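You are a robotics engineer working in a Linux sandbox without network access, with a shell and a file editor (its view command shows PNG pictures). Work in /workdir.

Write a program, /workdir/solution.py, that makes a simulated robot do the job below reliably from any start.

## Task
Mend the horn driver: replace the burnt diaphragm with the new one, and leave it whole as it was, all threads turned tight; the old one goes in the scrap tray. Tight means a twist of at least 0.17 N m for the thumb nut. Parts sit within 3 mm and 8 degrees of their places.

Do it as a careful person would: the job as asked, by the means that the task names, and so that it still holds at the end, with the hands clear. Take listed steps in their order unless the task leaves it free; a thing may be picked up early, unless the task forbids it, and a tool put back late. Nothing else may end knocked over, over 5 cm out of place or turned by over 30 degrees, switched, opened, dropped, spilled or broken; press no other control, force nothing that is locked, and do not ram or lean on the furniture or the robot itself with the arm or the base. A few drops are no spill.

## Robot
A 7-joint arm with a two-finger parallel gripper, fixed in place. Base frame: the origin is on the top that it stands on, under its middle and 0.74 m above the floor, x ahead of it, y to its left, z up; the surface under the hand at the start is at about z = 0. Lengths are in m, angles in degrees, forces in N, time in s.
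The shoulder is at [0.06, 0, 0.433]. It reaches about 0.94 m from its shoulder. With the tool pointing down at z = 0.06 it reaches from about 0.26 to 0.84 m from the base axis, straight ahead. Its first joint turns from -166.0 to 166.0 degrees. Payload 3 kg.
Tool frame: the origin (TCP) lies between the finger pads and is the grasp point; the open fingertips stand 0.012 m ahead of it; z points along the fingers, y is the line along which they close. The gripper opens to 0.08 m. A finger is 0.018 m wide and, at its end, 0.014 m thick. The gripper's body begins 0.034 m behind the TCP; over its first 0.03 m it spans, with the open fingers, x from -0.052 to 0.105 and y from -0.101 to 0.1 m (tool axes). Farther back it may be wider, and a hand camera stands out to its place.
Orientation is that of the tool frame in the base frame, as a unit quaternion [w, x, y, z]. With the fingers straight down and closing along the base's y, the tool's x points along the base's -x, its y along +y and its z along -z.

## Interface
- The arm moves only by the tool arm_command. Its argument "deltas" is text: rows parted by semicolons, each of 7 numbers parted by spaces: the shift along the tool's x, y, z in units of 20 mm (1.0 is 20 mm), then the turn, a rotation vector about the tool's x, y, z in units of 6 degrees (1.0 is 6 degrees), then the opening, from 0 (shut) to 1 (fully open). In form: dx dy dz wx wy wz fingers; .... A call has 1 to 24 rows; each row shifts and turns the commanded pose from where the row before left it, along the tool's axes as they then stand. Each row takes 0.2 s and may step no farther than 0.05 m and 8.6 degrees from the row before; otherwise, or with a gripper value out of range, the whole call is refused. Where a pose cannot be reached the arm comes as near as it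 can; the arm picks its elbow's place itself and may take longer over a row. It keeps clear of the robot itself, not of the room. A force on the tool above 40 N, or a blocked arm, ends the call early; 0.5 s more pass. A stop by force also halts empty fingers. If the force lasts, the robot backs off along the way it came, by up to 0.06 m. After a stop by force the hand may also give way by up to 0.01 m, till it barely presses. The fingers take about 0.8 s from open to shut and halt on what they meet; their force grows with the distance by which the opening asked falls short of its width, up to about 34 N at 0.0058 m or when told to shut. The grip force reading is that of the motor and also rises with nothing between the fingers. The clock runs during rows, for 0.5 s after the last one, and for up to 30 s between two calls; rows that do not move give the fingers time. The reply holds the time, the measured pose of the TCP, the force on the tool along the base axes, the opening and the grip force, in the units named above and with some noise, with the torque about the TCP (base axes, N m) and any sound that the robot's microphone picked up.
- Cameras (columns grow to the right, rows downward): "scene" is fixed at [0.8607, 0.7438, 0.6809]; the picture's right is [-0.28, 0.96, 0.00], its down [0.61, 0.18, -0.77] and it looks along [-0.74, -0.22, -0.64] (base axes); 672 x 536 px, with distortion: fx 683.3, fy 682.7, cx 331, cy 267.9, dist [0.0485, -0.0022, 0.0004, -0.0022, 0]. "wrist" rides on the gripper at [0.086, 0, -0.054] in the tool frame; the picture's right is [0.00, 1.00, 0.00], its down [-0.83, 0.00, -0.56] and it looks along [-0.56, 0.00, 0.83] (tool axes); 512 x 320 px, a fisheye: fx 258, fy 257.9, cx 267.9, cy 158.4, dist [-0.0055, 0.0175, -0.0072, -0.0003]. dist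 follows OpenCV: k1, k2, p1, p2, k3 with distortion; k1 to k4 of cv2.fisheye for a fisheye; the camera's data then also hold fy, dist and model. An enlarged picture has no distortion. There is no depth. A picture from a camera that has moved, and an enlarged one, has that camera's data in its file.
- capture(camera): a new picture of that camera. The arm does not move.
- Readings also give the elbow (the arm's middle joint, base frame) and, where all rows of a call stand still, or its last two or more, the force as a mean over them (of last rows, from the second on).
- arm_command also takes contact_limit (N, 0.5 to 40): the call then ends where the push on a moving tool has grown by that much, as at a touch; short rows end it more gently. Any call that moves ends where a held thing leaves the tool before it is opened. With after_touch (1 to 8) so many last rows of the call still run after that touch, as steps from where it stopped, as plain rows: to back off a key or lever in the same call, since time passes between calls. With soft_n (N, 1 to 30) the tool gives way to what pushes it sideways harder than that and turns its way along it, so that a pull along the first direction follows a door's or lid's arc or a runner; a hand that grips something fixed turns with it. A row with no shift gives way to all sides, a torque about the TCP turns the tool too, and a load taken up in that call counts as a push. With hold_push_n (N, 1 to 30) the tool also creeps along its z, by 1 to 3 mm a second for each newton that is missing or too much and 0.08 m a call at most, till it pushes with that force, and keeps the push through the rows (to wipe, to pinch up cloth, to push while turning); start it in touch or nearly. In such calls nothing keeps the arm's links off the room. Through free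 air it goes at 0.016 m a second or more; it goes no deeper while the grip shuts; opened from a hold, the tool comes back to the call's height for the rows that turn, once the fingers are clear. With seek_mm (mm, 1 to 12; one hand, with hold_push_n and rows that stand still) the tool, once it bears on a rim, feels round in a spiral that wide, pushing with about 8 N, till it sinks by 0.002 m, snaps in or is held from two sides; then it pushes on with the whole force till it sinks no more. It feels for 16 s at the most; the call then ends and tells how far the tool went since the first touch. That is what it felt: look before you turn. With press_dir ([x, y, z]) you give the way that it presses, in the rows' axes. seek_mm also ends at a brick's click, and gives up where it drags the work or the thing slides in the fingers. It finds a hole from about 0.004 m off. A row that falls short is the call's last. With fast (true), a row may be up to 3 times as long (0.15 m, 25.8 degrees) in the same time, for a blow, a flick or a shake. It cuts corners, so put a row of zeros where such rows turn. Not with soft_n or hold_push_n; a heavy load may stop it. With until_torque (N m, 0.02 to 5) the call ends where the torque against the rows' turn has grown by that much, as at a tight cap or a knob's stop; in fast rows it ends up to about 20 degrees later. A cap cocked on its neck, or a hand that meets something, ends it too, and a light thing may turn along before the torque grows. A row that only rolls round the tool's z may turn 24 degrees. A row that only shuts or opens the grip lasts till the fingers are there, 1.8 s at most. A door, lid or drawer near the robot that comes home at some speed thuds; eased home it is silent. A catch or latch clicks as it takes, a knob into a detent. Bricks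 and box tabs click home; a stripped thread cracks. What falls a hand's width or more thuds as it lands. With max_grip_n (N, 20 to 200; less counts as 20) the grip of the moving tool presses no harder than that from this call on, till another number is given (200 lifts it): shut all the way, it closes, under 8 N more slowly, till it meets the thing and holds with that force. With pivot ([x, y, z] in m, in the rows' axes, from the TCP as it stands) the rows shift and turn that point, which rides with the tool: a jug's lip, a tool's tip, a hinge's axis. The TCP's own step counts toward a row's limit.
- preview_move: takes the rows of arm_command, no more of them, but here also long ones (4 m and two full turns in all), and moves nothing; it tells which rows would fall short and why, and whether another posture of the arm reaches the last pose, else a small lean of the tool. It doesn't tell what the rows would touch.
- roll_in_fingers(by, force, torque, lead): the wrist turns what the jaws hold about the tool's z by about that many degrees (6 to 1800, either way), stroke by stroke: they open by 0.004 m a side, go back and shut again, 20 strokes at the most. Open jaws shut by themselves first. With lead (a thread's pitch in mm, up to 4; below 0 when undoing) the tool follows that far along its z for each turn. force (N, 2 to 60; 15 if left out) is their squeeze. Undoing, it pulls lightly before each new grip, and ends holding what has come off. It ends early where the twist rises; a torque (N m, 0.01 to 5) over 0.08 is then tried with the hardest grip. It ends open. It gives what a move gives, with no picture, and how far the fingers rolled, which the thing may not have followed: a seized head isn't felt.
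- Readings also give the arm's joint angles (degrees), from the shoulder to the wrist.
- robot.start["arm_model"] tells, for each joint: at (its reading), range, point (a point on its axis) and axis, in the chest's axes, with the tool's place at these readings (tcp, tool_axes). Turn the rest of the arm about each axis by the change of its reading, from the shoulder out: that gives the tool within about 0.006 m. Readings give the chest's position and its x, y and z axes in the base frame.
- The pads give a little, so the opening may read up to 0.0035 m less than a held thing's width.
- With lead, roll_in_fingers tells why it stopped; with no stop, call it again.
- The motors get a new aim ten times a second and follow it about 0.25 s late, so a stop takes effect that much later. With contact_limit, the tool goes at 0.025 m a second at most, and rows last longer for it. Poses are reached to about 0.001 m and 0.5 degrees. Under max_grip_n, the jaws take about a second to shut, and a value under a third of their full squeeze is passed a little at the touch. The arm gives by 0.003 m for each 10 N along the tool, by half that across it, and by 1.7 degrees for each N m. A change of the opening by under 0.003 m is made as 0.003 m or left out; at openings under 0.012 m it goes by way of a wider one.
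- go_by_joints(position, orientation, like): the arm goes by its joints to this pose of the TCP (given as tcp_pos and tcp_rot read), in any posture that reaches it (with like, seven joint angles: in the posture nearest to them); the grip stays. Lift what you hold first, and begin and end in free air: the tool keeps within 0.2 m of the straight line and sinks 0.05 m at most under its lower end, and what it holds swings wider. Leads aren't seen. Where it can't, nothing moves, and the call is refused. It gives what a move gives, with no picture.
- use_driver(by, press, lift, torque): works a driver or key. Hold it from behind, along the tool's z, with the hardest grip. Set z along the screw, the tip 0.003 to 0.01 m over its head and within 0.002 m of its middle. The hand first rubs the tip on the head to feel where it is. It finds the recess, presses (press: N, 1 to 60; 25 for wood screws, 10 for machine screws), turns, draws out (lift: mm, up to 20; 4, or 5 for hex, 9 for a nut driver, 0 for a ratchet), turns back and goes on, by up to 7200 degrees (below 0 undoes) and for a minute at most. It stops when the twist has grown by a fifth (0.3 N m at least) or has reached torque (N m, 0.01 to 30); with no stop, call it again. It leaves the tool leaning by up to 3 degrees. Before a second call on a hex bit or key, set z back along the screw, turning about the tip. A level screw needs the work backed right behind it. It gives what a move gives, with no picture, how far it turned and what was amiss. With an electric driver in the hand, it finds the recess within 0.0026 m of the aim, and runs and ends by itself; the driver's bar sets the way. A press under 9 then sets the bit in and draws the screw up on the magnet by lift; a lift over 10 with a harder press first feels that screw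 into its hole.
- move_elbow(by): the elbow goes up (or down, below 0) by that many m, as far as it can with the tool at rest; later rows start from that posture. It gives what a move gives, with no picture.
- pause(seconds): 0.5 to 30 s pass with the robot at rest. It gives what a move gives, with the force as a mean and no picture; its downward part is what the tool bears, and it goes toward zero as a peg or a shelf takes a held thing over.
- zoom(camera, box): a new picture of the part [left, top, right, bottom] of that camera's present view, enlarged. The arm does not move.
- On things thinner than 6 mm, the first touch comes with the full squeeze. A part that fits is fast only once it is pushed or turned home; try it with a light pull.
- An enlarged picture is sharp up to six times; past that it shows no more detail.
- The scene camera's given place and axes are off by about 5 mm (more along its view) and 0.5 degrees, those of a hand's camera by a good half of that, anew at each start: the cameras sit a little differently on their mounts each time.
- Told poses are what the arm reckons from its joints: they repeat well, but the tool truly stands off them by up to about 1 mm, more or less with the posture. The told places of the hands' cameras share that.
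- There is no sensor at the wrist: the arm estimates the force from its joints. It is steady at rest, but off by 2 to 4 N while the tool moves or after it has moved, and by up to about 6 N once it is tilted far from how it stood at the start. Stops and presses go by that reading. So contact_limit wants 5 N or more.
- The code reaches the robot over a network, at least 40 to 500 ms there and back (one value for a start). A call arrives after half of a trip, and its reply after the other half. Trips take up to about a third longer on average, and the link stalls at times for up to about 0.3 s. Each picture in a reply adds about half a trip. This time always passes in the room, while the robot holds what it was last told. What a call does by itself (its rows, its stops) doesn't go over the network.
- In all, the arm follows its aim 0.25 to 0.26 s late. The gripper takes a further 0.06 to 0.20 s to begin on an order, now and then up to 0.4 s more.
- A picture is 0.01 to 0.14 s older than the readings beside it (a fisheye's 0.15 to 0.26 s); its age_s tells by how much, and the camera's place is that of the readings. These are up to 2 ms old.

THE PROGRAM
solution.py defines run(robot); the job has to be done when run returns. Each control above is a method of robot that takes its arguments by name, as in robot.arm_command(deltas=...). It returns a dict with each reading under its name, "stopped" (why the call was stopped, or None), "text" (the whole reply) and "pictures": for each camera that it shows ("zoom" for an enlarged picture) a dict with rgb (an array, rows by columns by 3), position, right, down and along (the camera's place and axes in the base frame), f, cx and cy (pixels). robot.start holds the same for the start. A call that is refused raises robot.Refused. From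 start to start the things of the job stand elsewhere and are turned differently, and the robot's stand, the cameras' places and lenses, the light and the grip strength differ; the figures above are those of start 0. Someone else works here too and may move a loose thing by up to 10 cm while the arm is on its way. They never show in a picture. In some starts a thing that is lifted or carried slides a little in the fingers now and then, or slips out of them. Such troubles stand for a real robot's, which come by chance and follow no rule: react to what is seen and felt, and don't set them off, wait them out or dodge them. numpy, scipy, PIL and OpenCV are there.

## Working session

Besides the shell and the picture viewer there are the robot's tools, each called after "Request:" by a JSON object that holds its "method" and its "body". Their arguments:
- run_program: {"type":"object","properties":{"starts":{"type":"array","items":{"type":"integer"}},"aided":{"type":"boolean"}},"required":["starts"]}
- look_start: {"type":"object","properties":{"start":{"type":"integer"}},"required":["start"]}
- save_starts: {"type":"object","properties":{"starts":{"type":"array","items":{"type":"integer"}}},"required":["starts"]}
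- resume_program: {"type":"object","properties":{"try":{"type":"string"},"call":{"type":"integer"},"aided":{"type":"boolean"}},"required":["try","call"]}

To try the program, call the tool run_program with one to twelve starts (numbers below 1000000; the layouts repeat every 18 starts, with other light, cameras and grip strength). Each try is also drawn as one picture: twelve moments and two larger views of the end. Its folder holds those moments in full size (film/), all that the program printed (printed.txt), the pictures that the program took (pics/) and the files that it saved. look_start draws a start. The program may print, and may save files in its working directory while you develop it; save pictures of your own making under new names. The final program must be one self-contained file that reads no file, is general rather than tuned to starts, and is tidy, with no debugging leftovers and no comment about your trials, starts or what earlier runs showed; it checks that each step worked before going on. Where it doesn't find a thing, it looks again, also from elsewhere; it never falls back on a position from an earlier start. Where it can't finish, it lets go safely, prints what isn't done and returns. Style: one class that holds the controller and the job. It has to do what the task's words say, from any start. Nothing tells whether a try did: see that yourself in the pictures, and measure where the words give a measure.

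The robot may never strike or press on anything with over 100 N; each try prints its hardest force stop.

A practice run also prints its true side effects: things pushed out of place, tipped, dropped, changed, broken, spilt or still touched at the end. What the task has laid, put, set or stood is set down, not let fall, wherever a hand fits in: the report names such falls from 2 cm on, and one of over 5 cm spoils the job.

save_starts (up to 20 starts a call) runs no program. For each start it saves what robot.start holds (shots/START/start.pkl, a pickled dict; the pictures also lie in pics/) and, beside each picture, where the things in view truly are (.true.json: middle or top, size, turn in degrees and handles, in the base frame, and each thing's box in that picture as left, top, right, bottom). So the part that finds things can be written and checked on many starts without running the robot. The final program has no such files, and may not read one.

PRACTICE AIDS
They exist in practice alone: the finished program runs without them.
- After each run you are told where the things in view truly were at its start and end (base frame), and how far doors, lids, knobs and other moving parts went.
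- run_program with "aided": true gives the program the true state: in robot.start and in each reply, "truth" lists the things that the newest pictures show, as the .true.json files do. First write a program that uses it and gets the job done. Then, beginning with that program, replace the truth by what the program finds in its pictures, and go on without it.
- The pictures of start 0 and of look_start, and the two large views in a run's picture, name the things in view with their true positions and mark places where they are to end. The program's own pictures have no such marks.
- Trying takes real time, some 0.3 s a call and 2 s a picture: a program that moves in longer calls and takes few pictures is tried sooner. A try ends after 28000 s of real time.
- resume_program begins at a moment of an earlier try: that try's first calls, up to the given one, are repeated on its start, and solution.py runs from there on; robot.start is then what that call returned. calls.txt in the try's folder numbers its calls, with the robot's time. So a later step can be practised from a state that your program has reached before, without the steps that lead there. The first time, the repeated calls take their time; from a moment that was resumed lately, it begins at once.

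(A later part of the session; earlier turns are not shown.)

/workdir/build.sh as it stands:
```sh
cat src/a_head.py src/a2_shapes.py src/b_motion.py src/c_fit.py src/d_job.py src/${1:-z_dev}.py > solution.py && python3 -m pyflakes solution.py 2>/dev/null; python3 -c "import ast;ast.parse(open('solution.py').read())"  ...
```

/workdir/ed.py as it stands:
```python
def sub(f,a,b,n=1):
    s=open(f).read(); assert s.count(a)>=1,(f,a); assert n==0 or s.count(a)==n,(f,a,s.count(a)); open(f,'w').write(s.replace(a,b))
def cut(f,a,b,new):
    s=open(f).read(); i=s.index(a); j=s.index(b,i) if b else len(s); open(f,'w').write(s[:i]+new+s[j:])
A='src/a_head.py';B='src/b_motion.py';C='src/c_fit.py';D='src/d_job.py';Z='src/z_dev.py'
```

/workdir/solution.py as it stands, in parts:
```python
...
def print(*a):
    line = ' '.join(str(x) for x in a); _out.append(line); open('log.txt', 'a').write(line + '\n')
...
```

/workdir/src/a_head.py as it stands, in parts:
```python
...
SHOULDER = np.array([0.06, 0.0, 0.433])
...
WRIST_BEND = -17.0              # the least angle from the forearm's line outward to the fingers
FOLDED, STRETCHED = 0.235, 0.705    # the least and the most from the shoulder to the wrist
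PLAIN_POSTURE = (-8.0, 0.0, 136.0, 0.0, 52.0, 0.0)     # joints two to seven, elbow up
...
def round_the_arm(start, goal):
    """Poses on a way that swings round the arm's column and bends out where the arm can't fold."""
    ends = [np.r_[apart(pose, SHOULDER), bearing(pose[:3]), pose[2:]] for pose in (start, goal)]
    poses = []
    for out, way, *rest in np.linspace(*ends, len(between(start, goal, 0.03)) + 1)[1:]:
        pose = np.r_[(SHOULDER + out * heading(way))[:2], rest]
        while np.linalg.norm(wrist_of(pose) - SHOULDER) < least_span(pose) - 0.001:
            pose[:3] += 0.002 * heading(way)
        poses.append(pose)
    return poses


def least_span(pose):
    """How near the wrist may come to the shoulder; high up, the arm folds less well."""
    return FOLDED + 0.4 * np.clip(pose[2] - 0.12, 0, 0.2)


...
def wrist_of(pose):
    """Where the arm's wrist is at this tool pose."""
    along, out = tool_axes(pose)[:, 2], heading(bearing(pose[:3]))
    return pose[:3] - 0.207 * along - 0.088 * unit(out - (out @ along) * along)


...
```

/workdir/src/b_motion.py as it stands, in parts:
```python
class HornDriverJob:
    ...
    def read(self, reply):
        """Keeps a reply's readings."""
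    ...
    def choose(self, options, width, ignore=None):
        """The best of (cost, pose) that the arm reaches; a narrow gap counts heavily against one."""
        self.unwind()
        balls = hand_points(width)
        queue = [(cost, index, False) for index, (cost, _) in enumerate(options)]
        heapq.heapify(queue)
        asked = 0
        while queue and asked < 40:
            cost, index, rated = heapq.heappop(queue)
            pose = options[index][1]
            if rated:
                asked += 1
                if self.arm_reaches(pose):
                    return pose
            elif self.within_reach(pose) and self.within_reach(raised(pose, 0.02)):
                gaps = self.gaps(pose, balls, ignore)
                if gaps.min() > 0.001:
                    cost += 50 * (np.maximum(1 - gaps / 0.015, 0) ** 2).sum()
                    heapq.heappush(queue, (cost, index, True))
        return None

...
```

Request:
{"method": "run_program", "body": {"starts": [4,10,16,17,38,48,44,47], "aided": true}}

```text
start 4: the program ran to its end; ended at 1463 s after 567 calls; force stops 0; side effects: none; picture: runs/039_start4/film.png
truly, at the start (base frame, m): new diaphragm middle [0.321, -0.637, 0.007], turned -81.0 degrees; driver cover middle [0.22, -0.4, 0.063], turned 90.0 degrees; thumb nut middle [0.174, -0.4, 0.073], turned 90.0 degrees; thumb nut middle [0.243, -0.44, 0.073], turned 90.0 degrees; thumb nut middle [0.243, -0.36, 0.073], turned 90.0 degrees; scrap top [0.2, -0.1, 0.004], turned 86.0 degrees; driver magnet middle [0.22, -0.4, 0.033], turned 90.0 degrees; cork rest middle [0.286, -0.562, 0.009], turned 72.0 degrees; driver leaflet middle [-0.088, -0.45, 0.133], turned 95.0 degrees
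truly, at the end (base frame, m): driver cover middle [0.219, -0.4, 0.063], turned 89.0 degrees; thumb nut middle [0.174, -0.4, 0.072], turned 5.0 degrees; thumb nut middle [0.243, -0.44, 0.072], turned 12.0 degrees; thumb nut middle [0.243, -0.36, 0.072], turned -3.0 degrees; burnt diaphragm middle [0.202, -0.101, 0.011], turned -109.0 degrees; scrap top [0.2, -0.1, 0.004], turned 86.0 degrees; driver magnet middle [0.22, -0.4, 0.033], turned 90.0 degrees; cork rest middle [0.286, -0.562, 0.009], turned 72.0 degrees; driver leaflet middle [-0.088, -0.45, 0.133], turned 95.0 degrees; scrap tray middle [0.2, -0.1, 0.014], turned 86.0 degrees
the cover slipped out of the fingers; trying again
the cover slipped out of the fingers; trying again
The driver is mended.

start 10: the program ran to its end; ended at 1220 s after 551 calls; force stops 0; side effects: none; picture: runs/039_start10/film.png
truly, at the start (base frame, m): new diaphragm middle [0.789, 0.062, 0.013], turned 176.0 degrees; driver cover middle [0.55, 0.119, 0.063], turned 180.0 degrees; thumb nut middle [0.55, 0.074, 0.073], turned 180.0 degrees; thumb nut middle [0.59, 0.143, 0.073], turned 180.0 degrees; thumb nut middle [0.51, 0.143, 0.073], turned 180.0 degrees; scrap top [0.25, 0.1, 0.004], turned 176.0 degrees; driver leaflet middle [0.434, -0.144, 0.133], turned -170.0 degrees; driver magnet middle [0.55, 0.12, 0.033], turned 180.0 degrees; scrap tray middle [0.25, 0.1, 0.014], turned 176.0 degrees; cork rest middle [0.745, 0.023, 0.009], turned -157.0 degrees
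truly, at the end (base frame, m): driver cover middle [0.55, 0.12, 0.063], turned 179.0 degrees; thumb nut middle [0.548, 0.074, 0.072], turned 13.0 degrees; thumb nut middle [0.589, 0.142, 0.072], turned 75.0 degrees; thumb nut middle [0.51, 0.144, 0.072], turned 172.0 degrees; burnt diaphragm middle [0.245, 0.094, 0.011], turned 134.0 degrees; scrap top [0.25, 0.1, 0.004], turned 176.0 degrees; driver magnet middle [0.549, 0.12, 0.033], turned 179.0 degrees; cork rest middle [0.745, 0.023, 0.009], turned -157.0 degrees; driver leaflet middle [0.434, -0.144, 0.133], turned -170.0 degrees; scrap tray middle [0.25, 0.1, 0.014], turned 176.0 degrees
the new sits askew in the fingers; trying again
The driver is mended.

start 16: the program ran to its end; ended at 1225 s after 527 calls; force stops 0; side effects: none; picture: runs/039_start16/film.png
truly, at the start (base frame, m): new diaphragm middle [0.783, 0.179, 0.007], turned 59.0 degrees; driver cover middle [0.65, 0.169, 0.063], turned 180.0 degrees; thumb nut middle [0.65, 0.124, 0.073], turned 180.0 degrees; thumb nut middle [0.69, 0.193, 0.073], turned 180.0 degrees; thumb nut middle [0.61, 0.193, 0.073], turned 180.0 degrees; scrap top [0.35, 0.15, 0.004], turned 176.0 degrees; driver magnet middle [0.65, 0.17, 0.033], turned 180.0 degrees; scrap tray middle [0.35, 0.15, 0.014], turned 176.0 degrees; driver leaflet middle [0.535, -0.097, 0.133], turned -179.0 degrees
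truly, at the end (base frame, m): driver cover middle [0.648, 0.17, 0.063], turned -179.0 degrees; thumb nut middle [0.648, 0.124, 0.072], turned 82.0 degrees; thumb nut middle [0.687, 0.194, 0.072], turned 77.0 degrees; thumb nut middle [0.608, 0.193, 0.072], turned 93.0 degrees; burnt diaphragm middle [0.369, 0.149, 0.011], turned -155.0 degrees; scrap top [0.35, 0.15, 0.004], turned 176.0 degrees; driver magnet middle [0.648, 0.17, 0.033], turned -179.0 degrees; driver leaflet middle [0.535, -0.097, 0.133], turned -179.0 degrees; cork rest middle [0.88, 0.18, 0.009], turned -172.0 degrees; scrap tray middle [0.35, 0.15, 0.014], turned 176.0 degrees
the burnt slipped out of the fingers; trying again
The driver is mended.

start 17: the program ran to its end; ended at 1088 s after 498 calls; force stops 0; side effects: none; picture: runs/039_start17/film.png
truly, at the start (base frame, m): new diaphragm middle [0.668, -0.19, 0.007], turned -52.0 degrees; driver cover middle [0.438, -0.128, 0.063], turned 135.0 degrees; thumb nut middle [0.406, -0.16, 0.073], turned 135.0 degrees; thumb nut middle [0.483, -0.139, 0.073], turned 135.0 degrees; thumb nut middle [0.427, -0.083, 0.073], turned 135.0 degrees; scrap top [0.212, 0.071, 0.004], turned 131.0 degrees; driver magnet middle [0.438, -0.127, 0.033], turned 135.0 degrees; driver leaflet middle [0.274, -0.346, 0.133], turned 118.0 degrees; cork rest middle [0.616, -0.145, 0.009], turned 141.0 degrees
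truly, at the end (base frame, m): driver cover middle [0.438, -0.126, 0.063], turned 135.0 degrees; thumb nut middle [0.406, -0.159, 0.072], turned 21.0 degrees; thumb nut middle [0.483, -0.137, 0.072], turned 61.0 degrees; thumb nut middle [0.426, -0.081, 0.072], turned -47.0 degrees; burnt diaphragm middle [0.209, 0.074, 0.011], turned 176.0 degrees; scrap top [0.212, 0.071, 0.004], turned 131.0 degrees; driver magnet middle [0.438, -0.126, 0.033], turned 135.0 degrees; cork rest middle [0.616, -0.145, 0.009], turned 141.0 degrees; driver leaflet middle [0.274, -0.346, 0.133], turned 118.0 degrees; scrap tray middle [0.212, 0.071, 0.014], turned 131.0 degrees
The driver is mended.

start 38: the program ran to its end; ended at 1267 s after 542 calls; force stops 0; side effects: none; picture: runs/039_start38/film.png
truly, at the start (base frame, m): new diaphragm middle [0.044, -0.591, 0.007], turned 165.0 degrees; driver cover middle [0.17, -0.5, 0.063], turned 90.0 degrees; thumb nut middle [0.124, -0.5, 0.073], turned 90.0 degrees; thumb nut middle [0.193, -0.54, 0.073], turned 90.0 degrees; thumb nut middle [0.193, -0.46, 0.073], turned 90.0 degrees; scrap top [0.15, -0.2, 0.004], turned 86.0 degrees; driver leaflet middle [-0.161, -0.474, 0.133], turned 90.0 degrees
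truly, at the end (base frame, m): driver cover middle [0.17, -0.499, 0.063], turned 89.0 degrees; thumb nut middle [0.124, -0.498, 0.072], turned -16.0 degrees; thumb nut middle [0.192, -0.539, 0.072], turned 3.0 degrees; thumb nut middle [0.194, -0.46, 0.072], turned 0.0 degrees; burnt diaphragm middle [0.153, -0.196, 0.011], turned 63.0 degrees; scrap top [0.15, -0.2, 0.004], turned 86.0 degrees; driver magnet middle [0.17, -0.499, 0.033], turned 89.0 degrees; cork rest middle [0.18, -0.73, 0.009], turned 98.0 degrees; driver leaflet middle [-0.161, -0.474, 0.133], turned 90.0 degrees; scrap tray middle [0.15, -0.2, 0.014], turned 86.0 degrees
The driver is mended.

start 48: the program ran to its end; ended at 1151 s after 543 calls; force stops 0; side effects: none; picture: runs/039_start48/film.png
truly, at the start (base frame, m): new diaphragm middle [0.105, 0.757, 0.013], turned 5.0 degrees; driver cover middle [0.281, 0.6, 0.063], turned -90.0 degrees; thumb nut middle [0.326, 0.6, 0.073], turned -90.0 degrees; thumb nut middle [0.257, 0.64, 0.073], turned -90.0 degrees; thumb nut middle [0.257, 0.56, 0.073], turned -90.0 degrees; scrap top [0.3, 0.3, 0.004], turned -94.0 degrees; driver magnet middle [0.28, 0.6, 0.033], turned -90.0 degrees; cork rest middle [0.14, 0.804, 0.009], turned -55.0 degrees; scrap tray middle [0.3, 0.3, 0.014], turned -94.0 degrees
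truly, at the end (base frame, m): driver cover middle [0.281, 0.599, 0.063], turned -90.0 degrees; thumb nut middle [0.327, 0.599, 0.072], turned 178.0 degrees; thumb nut middle [0.257, 0.639, 0.072], turned -48.0 degrees; thumb nut middle [0.258, 0.559, 0.072], turned 177.0 degrees; burnt diaphragm middle [0.297, 0.301, 0.011], turned -123.0 degrees; scrap top [0.3, 0.3, 0.004], turned -94.0 degrees; driver magnet middle [0.281, 0.599, 0.033], turned -90.0 degrees; driver leaflet middle [0.562, 0.602, 0.133], turned -88.0 degrees; cork rest middle [0.14, 0.804, 0.009], turned -55.0 degrees; scrap tray middle [0.3, 0.3, 0.014], turned -94.0 degrees
the first nut slipped out of the fingers; trying again
The driver is mended.

start 44: the program ran to its end; ended at 1159 s after 559 calls; force stops 0; side effects: none; picture: runs/039_start44/film.png
truly, at the start (base frame, m): new diaphragm middle [0.552, 0.465, 0.007], turned 39.0 degrees; driver cover middle [0.41, 0.509, 0.063], turned -135.0 degrees; thumb nut middle [0.443, 0.477, 0.073], turned -135.0 degrees; thumb nut middle [0.422, 0.554, 0.073], turned -135.0 degrees; thumb nut middle [0.366, 0.497, 0.073], turned -135.0 degrees; scrap top [0.212, 0.283, 0.004], turned -139.0 degrees; driver leaflet middle [0.657, 0.331, 0.133], turned -141.0 degrees; driver magnet middle [0.41, 0.509, 0.033], turned -135.0 degrees; scrap tray middle [0.212, 0.283, 0.014], turned -139.0 degrees
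truly, at the end (base frame, m): driver cover middle [0.411, 0.509, 0.063], turned -135.0 degrees; thumb nut middle [0.442, 0.477, 0.072], turned 125.0 degrees; thumb nut middle [0.421, 0.554, 0.072], turned 123.0 degrees; thumb nut middle [0.365, 0.497, 0.072], turned 131.0 degrees; burnt diaphragm middle [0.211, 0.281, 0.011], turned -163.0 degrees; scrap top [0.212, 0.283, 0.004], turned -139.0 degrees; driver magnet middle [0.41, 0.509, 0.033], turned -135.0 degrees; driver leaflet middle [0.657, 0.331, 0.133], turned -141.0 degrees; cork rest middle [0.566, 0.679, 0.009], turned -127.0 degrees; scrap tray middle [0.212, 0.283, 0.014], turned -139.0 degrees
the new sits askew in the fingers; trying again
The driver is mended.

start 47: the program ran to its end; ended at 690 s after 320 calls; force stops 0; side effects: none; picture: runs/039_start47/film.png
truly, at the start (base frame, m): new diaphragm middle [0.175, 0.749, 0.007], turned -156.0 degrees; driver cover middle [0.281, 0.5, 0.063], turned -90.0 degrees; thumb nut middle [0.326, 0.5, 0.073], turned -90.0 degrees; thumb nut middle [0.257, 0.54, 0.073], turned -90.0 degrees; thumb nut middle [0.257, 0.46, 0.073], turned -90.0 degrees; scrap top [0.3, 0.2, 0.004], turned -94.0 degrees; driver leaflet middle [0.555, 0.517, 0.133], turned -99.0 degrees; scrap tray middle [0.3, 0.2, 0.014], turned -94.0 degrees; driver magnet middle [0.28, 0.5, 0.033], turned -90.0 degrees
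truly, at the end (base frame, m): new diaphragm middle [0.185, 0.832, 0.007], turned -154.0 degrees; driver cover middle [0.007, 0.442, 0.011], turned -93.0 degrees; thumb nut middle [0.065, 0.546, 0.016], turned 117.0 degrees; thumb nut middle [0.138, 0.575, 0.016], turned 83.0 degrees; thumb nut middle [0.12, 0.489, 0.016], turned 115.0 degrees; burnt diaphragm middle [0.299, 0.2, 0.011], turned -120.0 degrees; scrap top [0.3, 0.2, 0.004], turned -94.0 degrees; cork rest middle [0.27, 0.73, 0.009], turned -82.0 degrees; driver magnet middle [0.28, 0.5, 0.033], turned -90.0 degrees
the new is no longer where it was; trying again
the hand does not get at the new; trying again
the hand does not get at the new; trying again
the hand does not get at the new; trying again
the hand does not get at the new; trying again
the hand does not get at the new; trying again
the hand does not get at the new; trying again
the hand does not get at the new; trying again
the hand does not get at the new; trying again
the hand does not get at the new; trying again
Stopped, as it failed again and again. Not done: fit the new diaphragm, fit the cover, screw on the first nut, screw on the second nut, screw on the t
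```

```bash
cd /workdir; grep -v elbow runs/039_start47/log.txt | cut -c1-200 | sed -n '/put_on new/,$p' | head -60; grep -h leaflet runs/039_*/log.txt | cut -c1-150
```

```text
[213 513s] == step put_on new
[220 526s] loose new [175.  749.    8.8] yaw 23.5 tilt 0.3 sup 0.98 true [175. 749.   7.] yaw -156.0 tilt 0
[222 526s] grasp new [175.  748.9  16.8] turn-az -88 lean [ 0.3 -0. ] gap 32.2
the new is no longer where it was; trying again
[236 549s] loose new [184.7 832.3   9.3] yaw 26.0 tilt 0.2 sup 0.99 true [185. 832.   7.] yaw -154.0 tilt 0
the hand does not get at the new; trying again
[246 566s] loose new [184.8 832.5   8.4] yaw 25.9 tilt 0.6 sup 0.98 true [185. 832.   7.] yaw -154.0 tilt 0
the hand does not get at the new; trying again
[256 582s] loose new [184.7 832.5   8.9] yaw 26.0 tilt 0.4 sup 0.98 true [185. 832.   7.] yaw -154.0 tilt 0
the hand does not get at the new; trying again
[266 598s] loose new [184.8 832.5   8.8] yaw 26.0 tilt 0.3 sup 0.99 true [185. 832.   7.] yaw -154.0 tilt 0
the hand does not get at the new; trying again
[276 615s] loose new [184.6 832.3   8.8] yaw 26.0 tilt 0.4 sup 0.98 true [185. 832.   7.] yaw -154.0 tilt 0
the hand does not get at the new; trying again
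[286 630s] loose new [184.9 832.2   9.1] yaw 26.1 tilt 0.4 sup 0.98 true [185. 832.   7.] yaw -154.0 tilt 0
the hand does not get at the new; trying again
[296 647s] loose new [184.8 832.3   8.7] yaw 26.1 tilt 0.4 sup 0.99 true [185. 832.   7.] yaw -154.0 tilt 0
the hand does not get at the new; trying again
[306 663s] loose new [184.6 832.3   8.9] yaw 26.0 tilt 0.5 sup 0.99 true [185. 832.   7.] yaw -154.0 tilt 0
the hand does not get at the new; trying again
[316 680s] loose new [184.6 832.3   8.9] yaw 26.0 tilt 0.3 sup 0.99 true [185. 832.   7.] yaw -154.0 tilt 0
the hand does not get at the new; trying again
Stopped, as it failed again and again. Not done: fit the new diaphragm, fit the cover, screw on the first nut, screw on the second nut, screw on the third nut, check the first nut, check the second nu
[16 17s] leaflet (array([ 433., -151.]), -80) [([0.434, -0.144, 0.133], -170.0)]
[32 41s] leaflet (array([ 433., -149.]), -80) [([0.434, -0.144, 0.133], -170.0)]
[16 19s] leaflet (array([ 534., -100.]), -89) [([0.535, -0.097, 0.133], -179.0)]
[32 44s] leaflet (array([ 534., -102.]), -89) [([0.535, -0.097, 0.133], -179.0)]
[17 20s] leaflet (array([ 266., -346.]), -152) [([0.274, -0.346, 0.133], 118.0)]
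[34 46s] leaflet (array([ 266., -346.]), -152) [([0.274, -0.346, 0.133], 118.0)]
[16 20s] leaflet (array([-166., -475.]), 180) [([-0.161, -0.474, 0.133], 90.0)]
[32 45s] leaflet (array([-168., -475.]), 180) [([-0.161, -0.474, 0.133], 90.0)]
[16 24s] leaflet (array([ -94., -450.]), -176) [([-0.088, -0.45, 0.133], 95.0)]
[33 56s] leaflet (array([ -94., -449.]), -176) [([-0.088, -0.45, 0.133], 95.0)]
[16 18s] leaflet (array([659., 324.]), -52) [([0.657, 0.331, 0.133], -141.0)]
[32 42s] leaflet (array([658., 326.]), -51) [([0.657, 0.331, 0.133], -141.0)]
[16 24s] leaflet (array([563., 515.]), -9) [([0.555, 0.517, 0.133], -99.0)]
[32 54s] leaflet (array([563., 519.]), -9) [([0.555, 0.517, 0.133], -99.0)]
[16 17s] leaflet (array([567., 597.]), 3) [([0.562, 0.602, 0.133], -88.0)]
[32 41s] leaflet (array([565., 601.]), 3) [([0.562, 0.602, 0.133], -88.0)]
```

View /workdir/runs/039_start47/film.png

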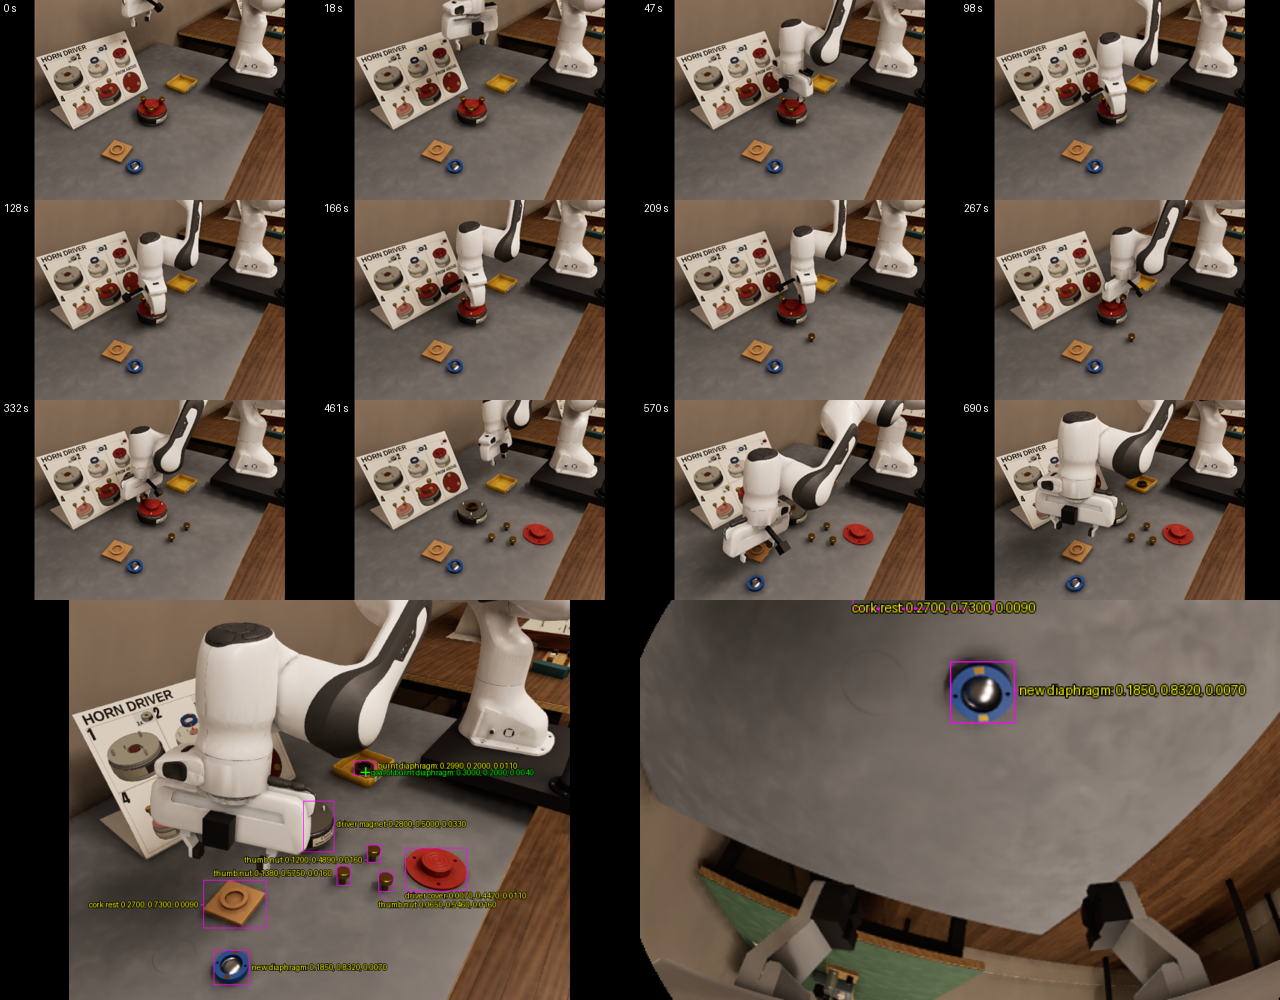

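```bash
cd /workdir && python3 - <<'EOF'
from ed import *
sub(A,"FOLDED, STRETCHED = 0.235, 0.705 ","FOLDED, STRETCHED = 0.235, 0.718 ")
sub(A,"def least_span(pose):",'''def span_of(pose):
    """How far the wrist is from the shoulder."""
    return np.linalg.norm(wrist_of(pose) - SHOULDER)


def least_span(pose):''')
sub(A,"while np.linalg.norm(wrist_of(pose) - SHOULDER) < least_span(pose) - 0.001:","while span_of(pose) < least_span(pose) - 0.001:")
sub(B,'''                    cost += 50 * (np.maximum(1 - gaps / 0.015, 0) ** 2).sum()
''','''                    cost += 50 * (np.maximum(1 - gaps / 0.015, 0) ** 2).sum()
                    cost += 4000 * max(span_of(pose) - 0.703, 0)
''')
sub(B,'a narrow gap counts heavily against one.','narrow gaps and a stretched arm count against one.')
EOF
python3 mkres.py 039_start47 213 "job.grip=job.opening/FULL_OPENING;;job.attempt(job.put_on,'new')" && sh build.sh z_res; sed -n 226,240p runs/039_start47/calls.txt
```

```text
1557 solution.py
226 536.9 s arm_command
227 538.9 s arm_command
228 539.4 s preview_move
229 541.1 s arm_command
230 541.5 s capture
231 542.3 s preview_move
232 544.4 s arm_command
233 544.9 s zoom
234 545.5 s preview_move
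235 549.9 s arm_command
236 550.4 s zoom
237 553.3 s capture
238 556.4 s arm_command
239 557.5 s arm_command
240 558.0 s preview_move
```

Request:
{"method": "resume_program", "body": {"try": "039_start47", "call": 228, "aided": true}}

```text
start 47: the program ran to its end; ended at 654 s after 66 calls; force stops 0; side effects: none; picture: runs/040_start47/film.png
truly, at the start (base frame, m): new diaphragm middle [0.175, 0.749, 0.007], turned -156.0 degrees; driver cover middle [0.281, 0.5, 0.063], turned -90.0 degrees; thumb nut middle [0.326, 0.5, 0.073], turned -90.0 degrees; thumb nut middle [0.257, 0.54, 0.073], turned -90.0 degrees; thumb nut middle [0.257, 0.46, 0.073], turned -90.0 degrees; scrap top [0.3, 0.2, 0.004], turned -94.0 degrees; driver leaflet middle [0.555, 0.517, 0.133], turned -99.0 degrees; scrap tray middle [0.3, 0.2, 0.014], turned -94.0 degrees; driver magnet middle [0.28, 0.5, 0.033], turned -90.0 degrees
truly, at the end (base frame, m): new diaphragm middle [0.28, 0.5, 0.056], turned 90.0 degrees; driver cover middle [0.007, 0.442, 0.011], turned -93.0 degrees; thumb nut middle [0.065, 0.546, 0.016], turned 117.0 degrees; thumb nut middle [0.138, 0.575, 0.016], turned 83.0 degrees; thumb nut middle [0.12, 0.489, 0.016], turned 115.0 degrees; burnt diaphragm middle [0.299, 0.2, 0.011], turned -120.0 degrees; scrap top [0.3, 0.2, 0.004], turned -94.0 degrees; driver magnet middle [0.28, 0.5, 0.033], turned -90.0 degrees; cork rest middle [0.27, 0.73, 0.009], turned -82.0 degrees; driver leaflet middle [0.555, 0.517, 0.133], turned -99.0 degrees; scrap tray middle [0.3, 0.2, 0.014], turned -94.0 degrees
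[2 541s] == step put_on new
[11 553s] loose new [184.7 832.4   9.1] yaw 26.0 tilt 0.3 sup 0.98 true [185. 832.   7.] yaw -154.0 tilt 0
[13 553s] grasp new [182.4 827.1  17.3] turn-az 164 lean [ 32.2 -14.2] gap 12.9
[23 578s] take new precheck 0.94 open 0.0508 grip 38.4 F [0.4, 1.2, 1.3]
[26 583s] held new [ 0.3  0.1 10. ] lean [  1.2 -35.6] yaw 134.3 sup 0.95 open 0.0508
the new sits askew in the fingers; trying again
[33 597s] lower new [ 39.1 668.7  17.8] turn-az 150 lean [ 24.6 -12.3] above 1.8 miss [-0.4 -0.2  0.1]
[36 601s] shows new [ 39.9 670.7   8.5] yaw 22.2 tilt 0.0 sup 0.99 true [ 40. 670.   7.] yaw -158.0 tilt 0
[39 605s] shows new [ 39.5 670.3   8.5] yaw 22.2 tilt 0.0 sup 0.99 true [ 40. 670.   7.] yaw -158.0 tilt 0
[40 605s] grasp new [ 39.5 670.3  16.5] turn-az 140 lean [ 0. -0.] gap 22.7
[46 618s] take new precheck 0.97 open 0.0507 grip 38.3 F [0.5, 0.1, 1.3]
[49 623s] held new [ 0.6 -0.1  6.7] lean [ 0.3 -0.1] yaw 150.4 sup 0.96 open 0.0507
[53 629s] driver [280.2 499.7   0. ] yaw 29.8 tilt 0.0 sup 0.76 pins 60 true [280. 500.  33.] yaw -90.0 tilt 0
[56 636s] held new [0.8 0.1 7.4] lean [ 0.2 -0.1] yaw 150.3 sup 0.98 open 0.0507
[61 647s] lower new [279.9 500.4  65.1] turn-az 53 lean [0. 0.] above -0.2 miss [-0.  -0.4 -0. ]
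[66 653s] driver [279.9 499.6   0. ] yaw 29.8 tilt 0.0 sup 0.96 pins 60 true [280. 500.  33.] yaw -90.0 tilt 0
```

```bash
cd /workdir && sh build.sh; for s in 4 10 16 17 38 48 44; do echo "=== $s"; grep -v elbow runs/039_start$s/log.txt | sed 's/([-0-9. ]*)//g' | grep -E "again|!|UNWIND|sound|preview|rolled|takes" | grep -v "twist at the wrist rose" | cut -c1-140 | tr '\n' '|' | sed 's/   */ /g' | cut -c1-2200; echo; done
```

```text
1545 solution.py
=== 4
 ! 272 arm_command stopped in row 5: the held thing left the tool; the commanded pose is F [1.1, 1.4, -0.9]|the cover slipped out of the fingers; trying again| ! 300 arm_command stopped in row 3: the held thing left the tool; the commanded pose is F [0.6, 0.9, -1.1]|the cover slipped out of the fingers; trying again|[368 797s] takes True lag 2.5 [2.3, -4.7, -12.4]| rolled 291.0| rolled 315.0| rolled 1.0|[428 1004s] takes True lag 2.4 [1.4, 0.9, -9.9]| rolled 277.0| rolled 2.0|[483 1168s] takes True lag 2.7 [2.4, 2.9, -7.8]| rolled 262.0| rolled 315.0| rolled 1.0| rolled 2.0| rolled 1.0| rolled 2.0|

=== 10
the new sits askew in the fingers; trying again|[352 629s] takes True lag 2.8 [-0.8, -2.0, -7.4]| rolled 278.0| rolled 62.0| rolled 2.0|[411 801s] takes True lag 2.8 [4.6, -3.4, -9.6]| rolled 278.0| rolled 2.0|[464 939s] takes True lag 2.9 [4.9, -0.7, -8.4]| rolled 256.0| rolled 75.0| rolled 0.0| rolled 59.0| rolled 1.0| rolled 2.0| rolled 2.0|

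=== 16
 ! 211 arm_command stopped in row 12: the held thing left the tool; the commanded pose is F [0.7, -0.8, -0.2]|the burnt slipped out of the fingers; trying again|[328 608s] takes True lag 2.7 [9.6, -0.1, -9.4]| rolled 314.0| rolled 2.0|[379 760s] takes True lag 2.5 [5.9, -2.3, -9.1]| rolled 255.0| rolled 305.0| rolled 2.0|[439 950s] takes True lag 2.9 [4.4, 1.1, -9.0]| rolled 255.0| rolled 2.0| rolled 294.0| rolled 23.0| rolled 2.0| rolled 2.0|

=== 17
[311 589s] takes True lag 2.5 [2.3, -1.8, -8.6]| rolled 277.0| rolled 2.0|[362 725s] takes True lag 2.8 [3.5, -4.6, -10.4]| rolled 263.0| rolled 2.0|[416 862s] takes True lag 2.3 [6.7, -2.1, -8.2]| rolled 277.0| rolled 2.0| rolled 2.0| rolled 17.0| rolled 2.0|

=== 38
[340 638s] takes True lag 2.8 [-2.3, -3.6, -6.9]| rolled 263.0| rolled 2.0|[396 781s] takes True lag 2.5 [-1.9, -5.7, -8.3]| rolled 263.0| rolled 16.0|[451 924s] takes True lag 2.8 [0.3, -7.7, -8.8]| rolled 364.0| rolled 2.0| rolled 2.0| rolled 394.0| rolled 21.0| rolled 301.0| rolled 2.0|

=== 48
 sound 317 thud| ! 317 arm_command stopped in row 8: the held thing left the tool; the commanded pose is F [-0.3, -0.2, 1.6]|the first nut slipped out of the fingers; trying again|[357 621s] takes True lag 2.7 [-1.5, 3.9, -7.5]| rolled 307.0| rolled 22.0|[409 768s] takes True lag 2.7 [4.2, 2.5, -8.1]| rolled 269.0| rolled 78.0| rolled 2.0|[468 930s] takes True lag 2.6 [2.1, 6.0, -6.0]| rolled 294.0| rolled 16.0| rolled 2.0| rolled 1.0| rolled 2.0|

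=== 44
the new sits askew in the fingers; trying again|[370 627s] takes True lag 3.0 [0.1, 2.4, -6.9]| rolled 301.0| rolled 62.0| rolled 15.0|[426 804s] takes True lag 2.9 [-0.7, 5.1, -6.5]| rolled 255.0| rolled 2.0|[481 942s] takes True lag 2.6 [3.8, 6.0, -5.7]| rolled 257.0| rolled 2.0| rolled 2.0| rolled 2.0| rolled 2.0|
```

```bash
cd /workdir && grep -v elbow runs/039_start4/log.txt | sed 's/([-0-9. ]*)//g' | cut -c1-170 | sed -n '/put_aside cover/,/tighten first/p'; cat runs/039_start4/printed.txt | head
```

```text
[155 418s] == step put_aside cover
[158 423s] driver [ 220.3 -400.3    0. ] yaw -29.9 tilt 0.0 sup 0.87 pins 0.0 true [ 220. -400.   33.] yaw 90.0 tilt 0
[159 423s] grasp cover [ 220.3 -400.3   71.8] turn-az 68 lean [ 0. -0.] gap 7.5
[167 440s] take cover precheck 0.84 open 0.0598 grip 38.6 F [0.7, 0.9, -0.9]
[170 445s] held cover [ 0.4 -0.2  5.2] lean [ 0.3 -0.2] yaw -30.0 sup 0.77 open 0.0598
[174 455s] lower cover [ 500.8 -400.1   18.2] turn-az 40 lean [-0.3  0.2] above 4.2 miss [ 0.3 -0.1  0.1]
[177 459s] shows cover [ 501.1 -400.5   13. ] yaw -29.8 tilt 0.0 sup 0.86 true [ 500. -400.   11.] yaw 90.0 tilt 0
[177 459s] == step scrap_burnt
[180 465s] tray True (array([198., -97.,   4.]), 87)
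[183 470s] driver [ 220.2 -400.4    0. ] yaw -29.8 tilt 0.0 sup 0.93 pins 0.0 true [ 220. -400.   33.] yaw 90.0 tilt 0
[184 470s] grasp burnt [ 220.2 -400.4   65.7] turn-az 73 lean [ 0. -0.] gap 1.4
[192 485s] take burnt precheck 1.00 open 0.0511 grip 39.0 F [0.9, 1.6, -0.4]
[195 489s] held burnt [ 0.1 -0.1  8.5] lean [0.  0.3] yaw -11.7 sup 0.84 open 0.0511
[204 521s] lower burnt [211.8 -97.6  27.3] turn-az 178 lean [ 0. 24.] above 2.1 miss [ 0.5 -0.2  0.1]
[207 525s] shows burnt [ 201.1 -101.5   12.5] yaw 139.9 tilt 0.0 sup 0.75 true [ 202. -101.   11.] yaw -109.0 tilt 0
[210 529s] tray True (array([194., -94.,   4.]), 87)
[213 532s] shows burnt [ 200.8 -100.7   12.5] yaw 147.0 tilt 0.0 sup 0.83 true [ 202. -101.   11.] yaw -109.0 tilt 0
[213 532s] == step put_on new
[220 545s] loose new [ 320.7 -637.     9. ] yaw -81.4 tilt 0.2 sup 0.98 true [ 321. -637.    7.] yaw -81.0 tilt 0
[222 545s] grasp new [ 320.7 -637.1   17. ] turn-az 16 lean [0.2 0.1] gap 24.9
[229 563s] take new precheck 0.94 open 0.0508 grip 39.2 F [0.5, 1.9, -0.4]
[232 568s] held new [-0.  -0.   7.8] lean [ 0.  -0.5] yaw -30.1 sup 0.98 open 0.0508
[236 574s] driver [ 220.1 -400.2    0. ] yaw -29.9 tilt 0.0 sup 0.86 pins 120 true [ 220. -400.   33.] yaw 90.0 tilt 0
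[239 579s] held new [-0.1 -0.   8.2] lean [ 0.1 -0.5] yaw -30.5 sup 0.99 open 0.0508
[244 590s] lower new [ 220.1 -400.1   65.9] turn-az 9 lean [0. 0.] above -0.2 miss [-0.4  0.2 -0.1]
[249 596s] driver [ 220.4 -400.2    0. ] yaw -29.8 tilt 0.0 sup 0.89 pins 120 true [ 220. -400.   33.] yaw 90.0 tilt 0
[249 596s] == step put_on cover
[252 599s] driver [ 220.4 -400.1    0. ] yaw -29.8 tilt 0.0 sup 0.87 pins 120 true [ 220. -400.   33.] yaw 90.0 tilt 0
[255 604s] shows cover [ 501.1 -400.2   13. ] yaw -29.8 tilt 0.0 sup 0.96 true [ 500. -400.   11.] yaw 90.0 tilt 0
[256 604s] grasp cover [ 501.1 -400.2   19.5] turn-az 42 lean [ 0. -0.] gap 31.5
[266 624s] take cover precheck 0.86 open 0.0598 grip 38.9 F [1.1, 0.7, -1.0]
[269 629s] held cover [ 0.9 -0.4  6.1] lean [ 0.6 -0.3] yaw -30.2 sup 0.71 open 0.0598
   ! 272 arm_command stopped in row 5: the held thing left the tool; the commanded pose is  F [1.1, 1.4, -0.9]
the cover slipped out of the fingers; trying again
[277 640s] driver [ 220.  -400.1    0. ] yaw -29.8 tilt 0.0 sup 0.83 pins 120 true [ 220. -400.   33.] yaw 90.0 tilt 0
[286 654s] loose cover [ 498.5 -393.7   13.3] yaw -29.7 tilt 0.2 sup 0.91 true [ 498. -394.   11.] yaw 90.0 tilt 0
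[288 654s] grasp cover [ 498.4 -393.7   19.8] turn-az -78 lean [ 0.  -0.2] gap 23.5
[294 671s] take cover precheck 0.81 open 0.0596 grip 38.8 F [2.0, 1.6, -1.5]
[297 676s] held cover [ 0.2 -0.2 19.4] lean [-0.1 -0.1] yaw 90.0 sup 0.77 open 0.0584
   ! 300 arm_command stopped in row 3: the held thing left the tool; the commanded pose is  F [0.6, 0.9, -1.1]
the cover slipped out of the fingers; trying again
[305 688s] driver [ 220.2 -400.3    0. ] yaw -29.9 tilt 0.0 sup 0.76 pins 120 true [ 220. -400.   33.] yaw 90.0 tilt 0
[312 700s] loose cover [ 503.5 -394.1   13.6] yaw -24.6 tilt 0.2 sup 0.90 true [ 503. -394.   11.] yaw 95.0 tilt 0
[314 700s] grasp cover [ 503.5 -394.1   20.1] turn-az 47 lean [ 0.1 -0.2] gap 31.7
[320 716s] take cover precheck 0.88 open 0.0598 grip 38.7 F [1.1, 0.9, 0.1]
[323 721s] held cover [ 0.7 -0.2  6.2] lean [-0.  -0.2] yaw -29.7 sup 0.72 open 0.0598
[327 727s] held cover [0.4 0.2 6.6] lean [-0.1 -0.5] yaw -29.7 sup 0.77 open 0.0598
[331 738s] lower cover [ 220.5 -400.5   71.9] turn-az 68 lean [0. 0.] above -0.0 miss [ 0.1 -0.7 -0.3]
[336 744s] driver [ 220.  -400.3    0. ] yaw -29.8 tilt 0.0 sup 0.90 pins 120 true [ 220. -400.   33.] yaw 90.0 tilt 0
[336 744s] == step tighten first nut
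the cover slipped out of the fingers; trying again
the cover slipped out of the fingers; trying again
The driver is mended.
```

```bash
cd /workdir && sh build.sh z_final && awk 'length>110{print FILENAME":"FNR": "length": "$0}' src/a_head.py src/a2_shapes.py src/b_motion.py src/c_fit.py src/d_job.py; python3 - <<'EOF'
import re,ast
s=open('/workdir/solution.py').read()
t=ast.parse(s)
names=[n.name for n in ast.walk(t) if isinstance(n,ast.FunctionDef)]+[x.id for n in t.body if isinstance(n,ast.Assign) for tg in n.targets for x in ast.walk(tg) if isinstance(x,ast.Name)]
for n in names:
    c=len(re.findall(r'\b'+n+r'\b',s))
    if c<3: print(n,c,end='; ')
EOF
```

```text
1453 solution.py
src/b_motion.py:61: 111:             stopped = self.reply['stopped'] or next((key for key in self.reply if 'out of reach' in key), None)
src/b_motion.py:109: 111:         """The best of (cost, pose) that the arm reaches; narrow gaps and a stretched arm count against one."""
src/c_fit.py:84: 117:             starts.append(self.fit(round_pieces(shape), resting, views, [0.01, 0.01, 0, 0, 0, 0.3], COARSE, True)[0])
src/c_fit.py:206: 112:                     prism(centre + (out - 0.002) * heading(turn + side), turn + side, [0.004, span] * 2, height)
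src/d_job.py:49: 114:         if not self.approach(backed(grasp, 0.022)) or self.move(backed(self.aim, -0.022), 0.003, contact_limit=7):
src/d_job.py:65: 114:         """Whether the shut fingers stand as far apart as a piece of this part is wide; the pads give a little."""
src/d_job.py:202: 114:         if not self.approach(raised(grasp, 0.022)) or self.move(raised(self.aim, -0.022), 0.003, contact_limit=7):
level_grid 2; tent 2; bodies_of 2; find_edges 2; __init__ 1; arm_reaches 2; pose_at_joints 2; unwind 2; free_way 2; fit_loose 2; stud_offset 2; swap_nuts 2; survey 2; plan_grasp 2; free_spot 2; plan_set_down 2; thread_takes 2; start_nut 2; leave_nut 2; put_aside 2; find_tray 2; scrap_burnt 2; check_nut 2; attempt 2; withdraw 2; UPPER_ARM 2; WRIST_BEND 2; FOLDED 2; STRETCHED 2; PLAIN_POSTURE 2; FINGERTIP 2; COLOURS 2; GLARE 2; PIN_TOP 2; THREAD_LENGTH 2; THREAD_PITCH 2; TIGHT 2; 
```

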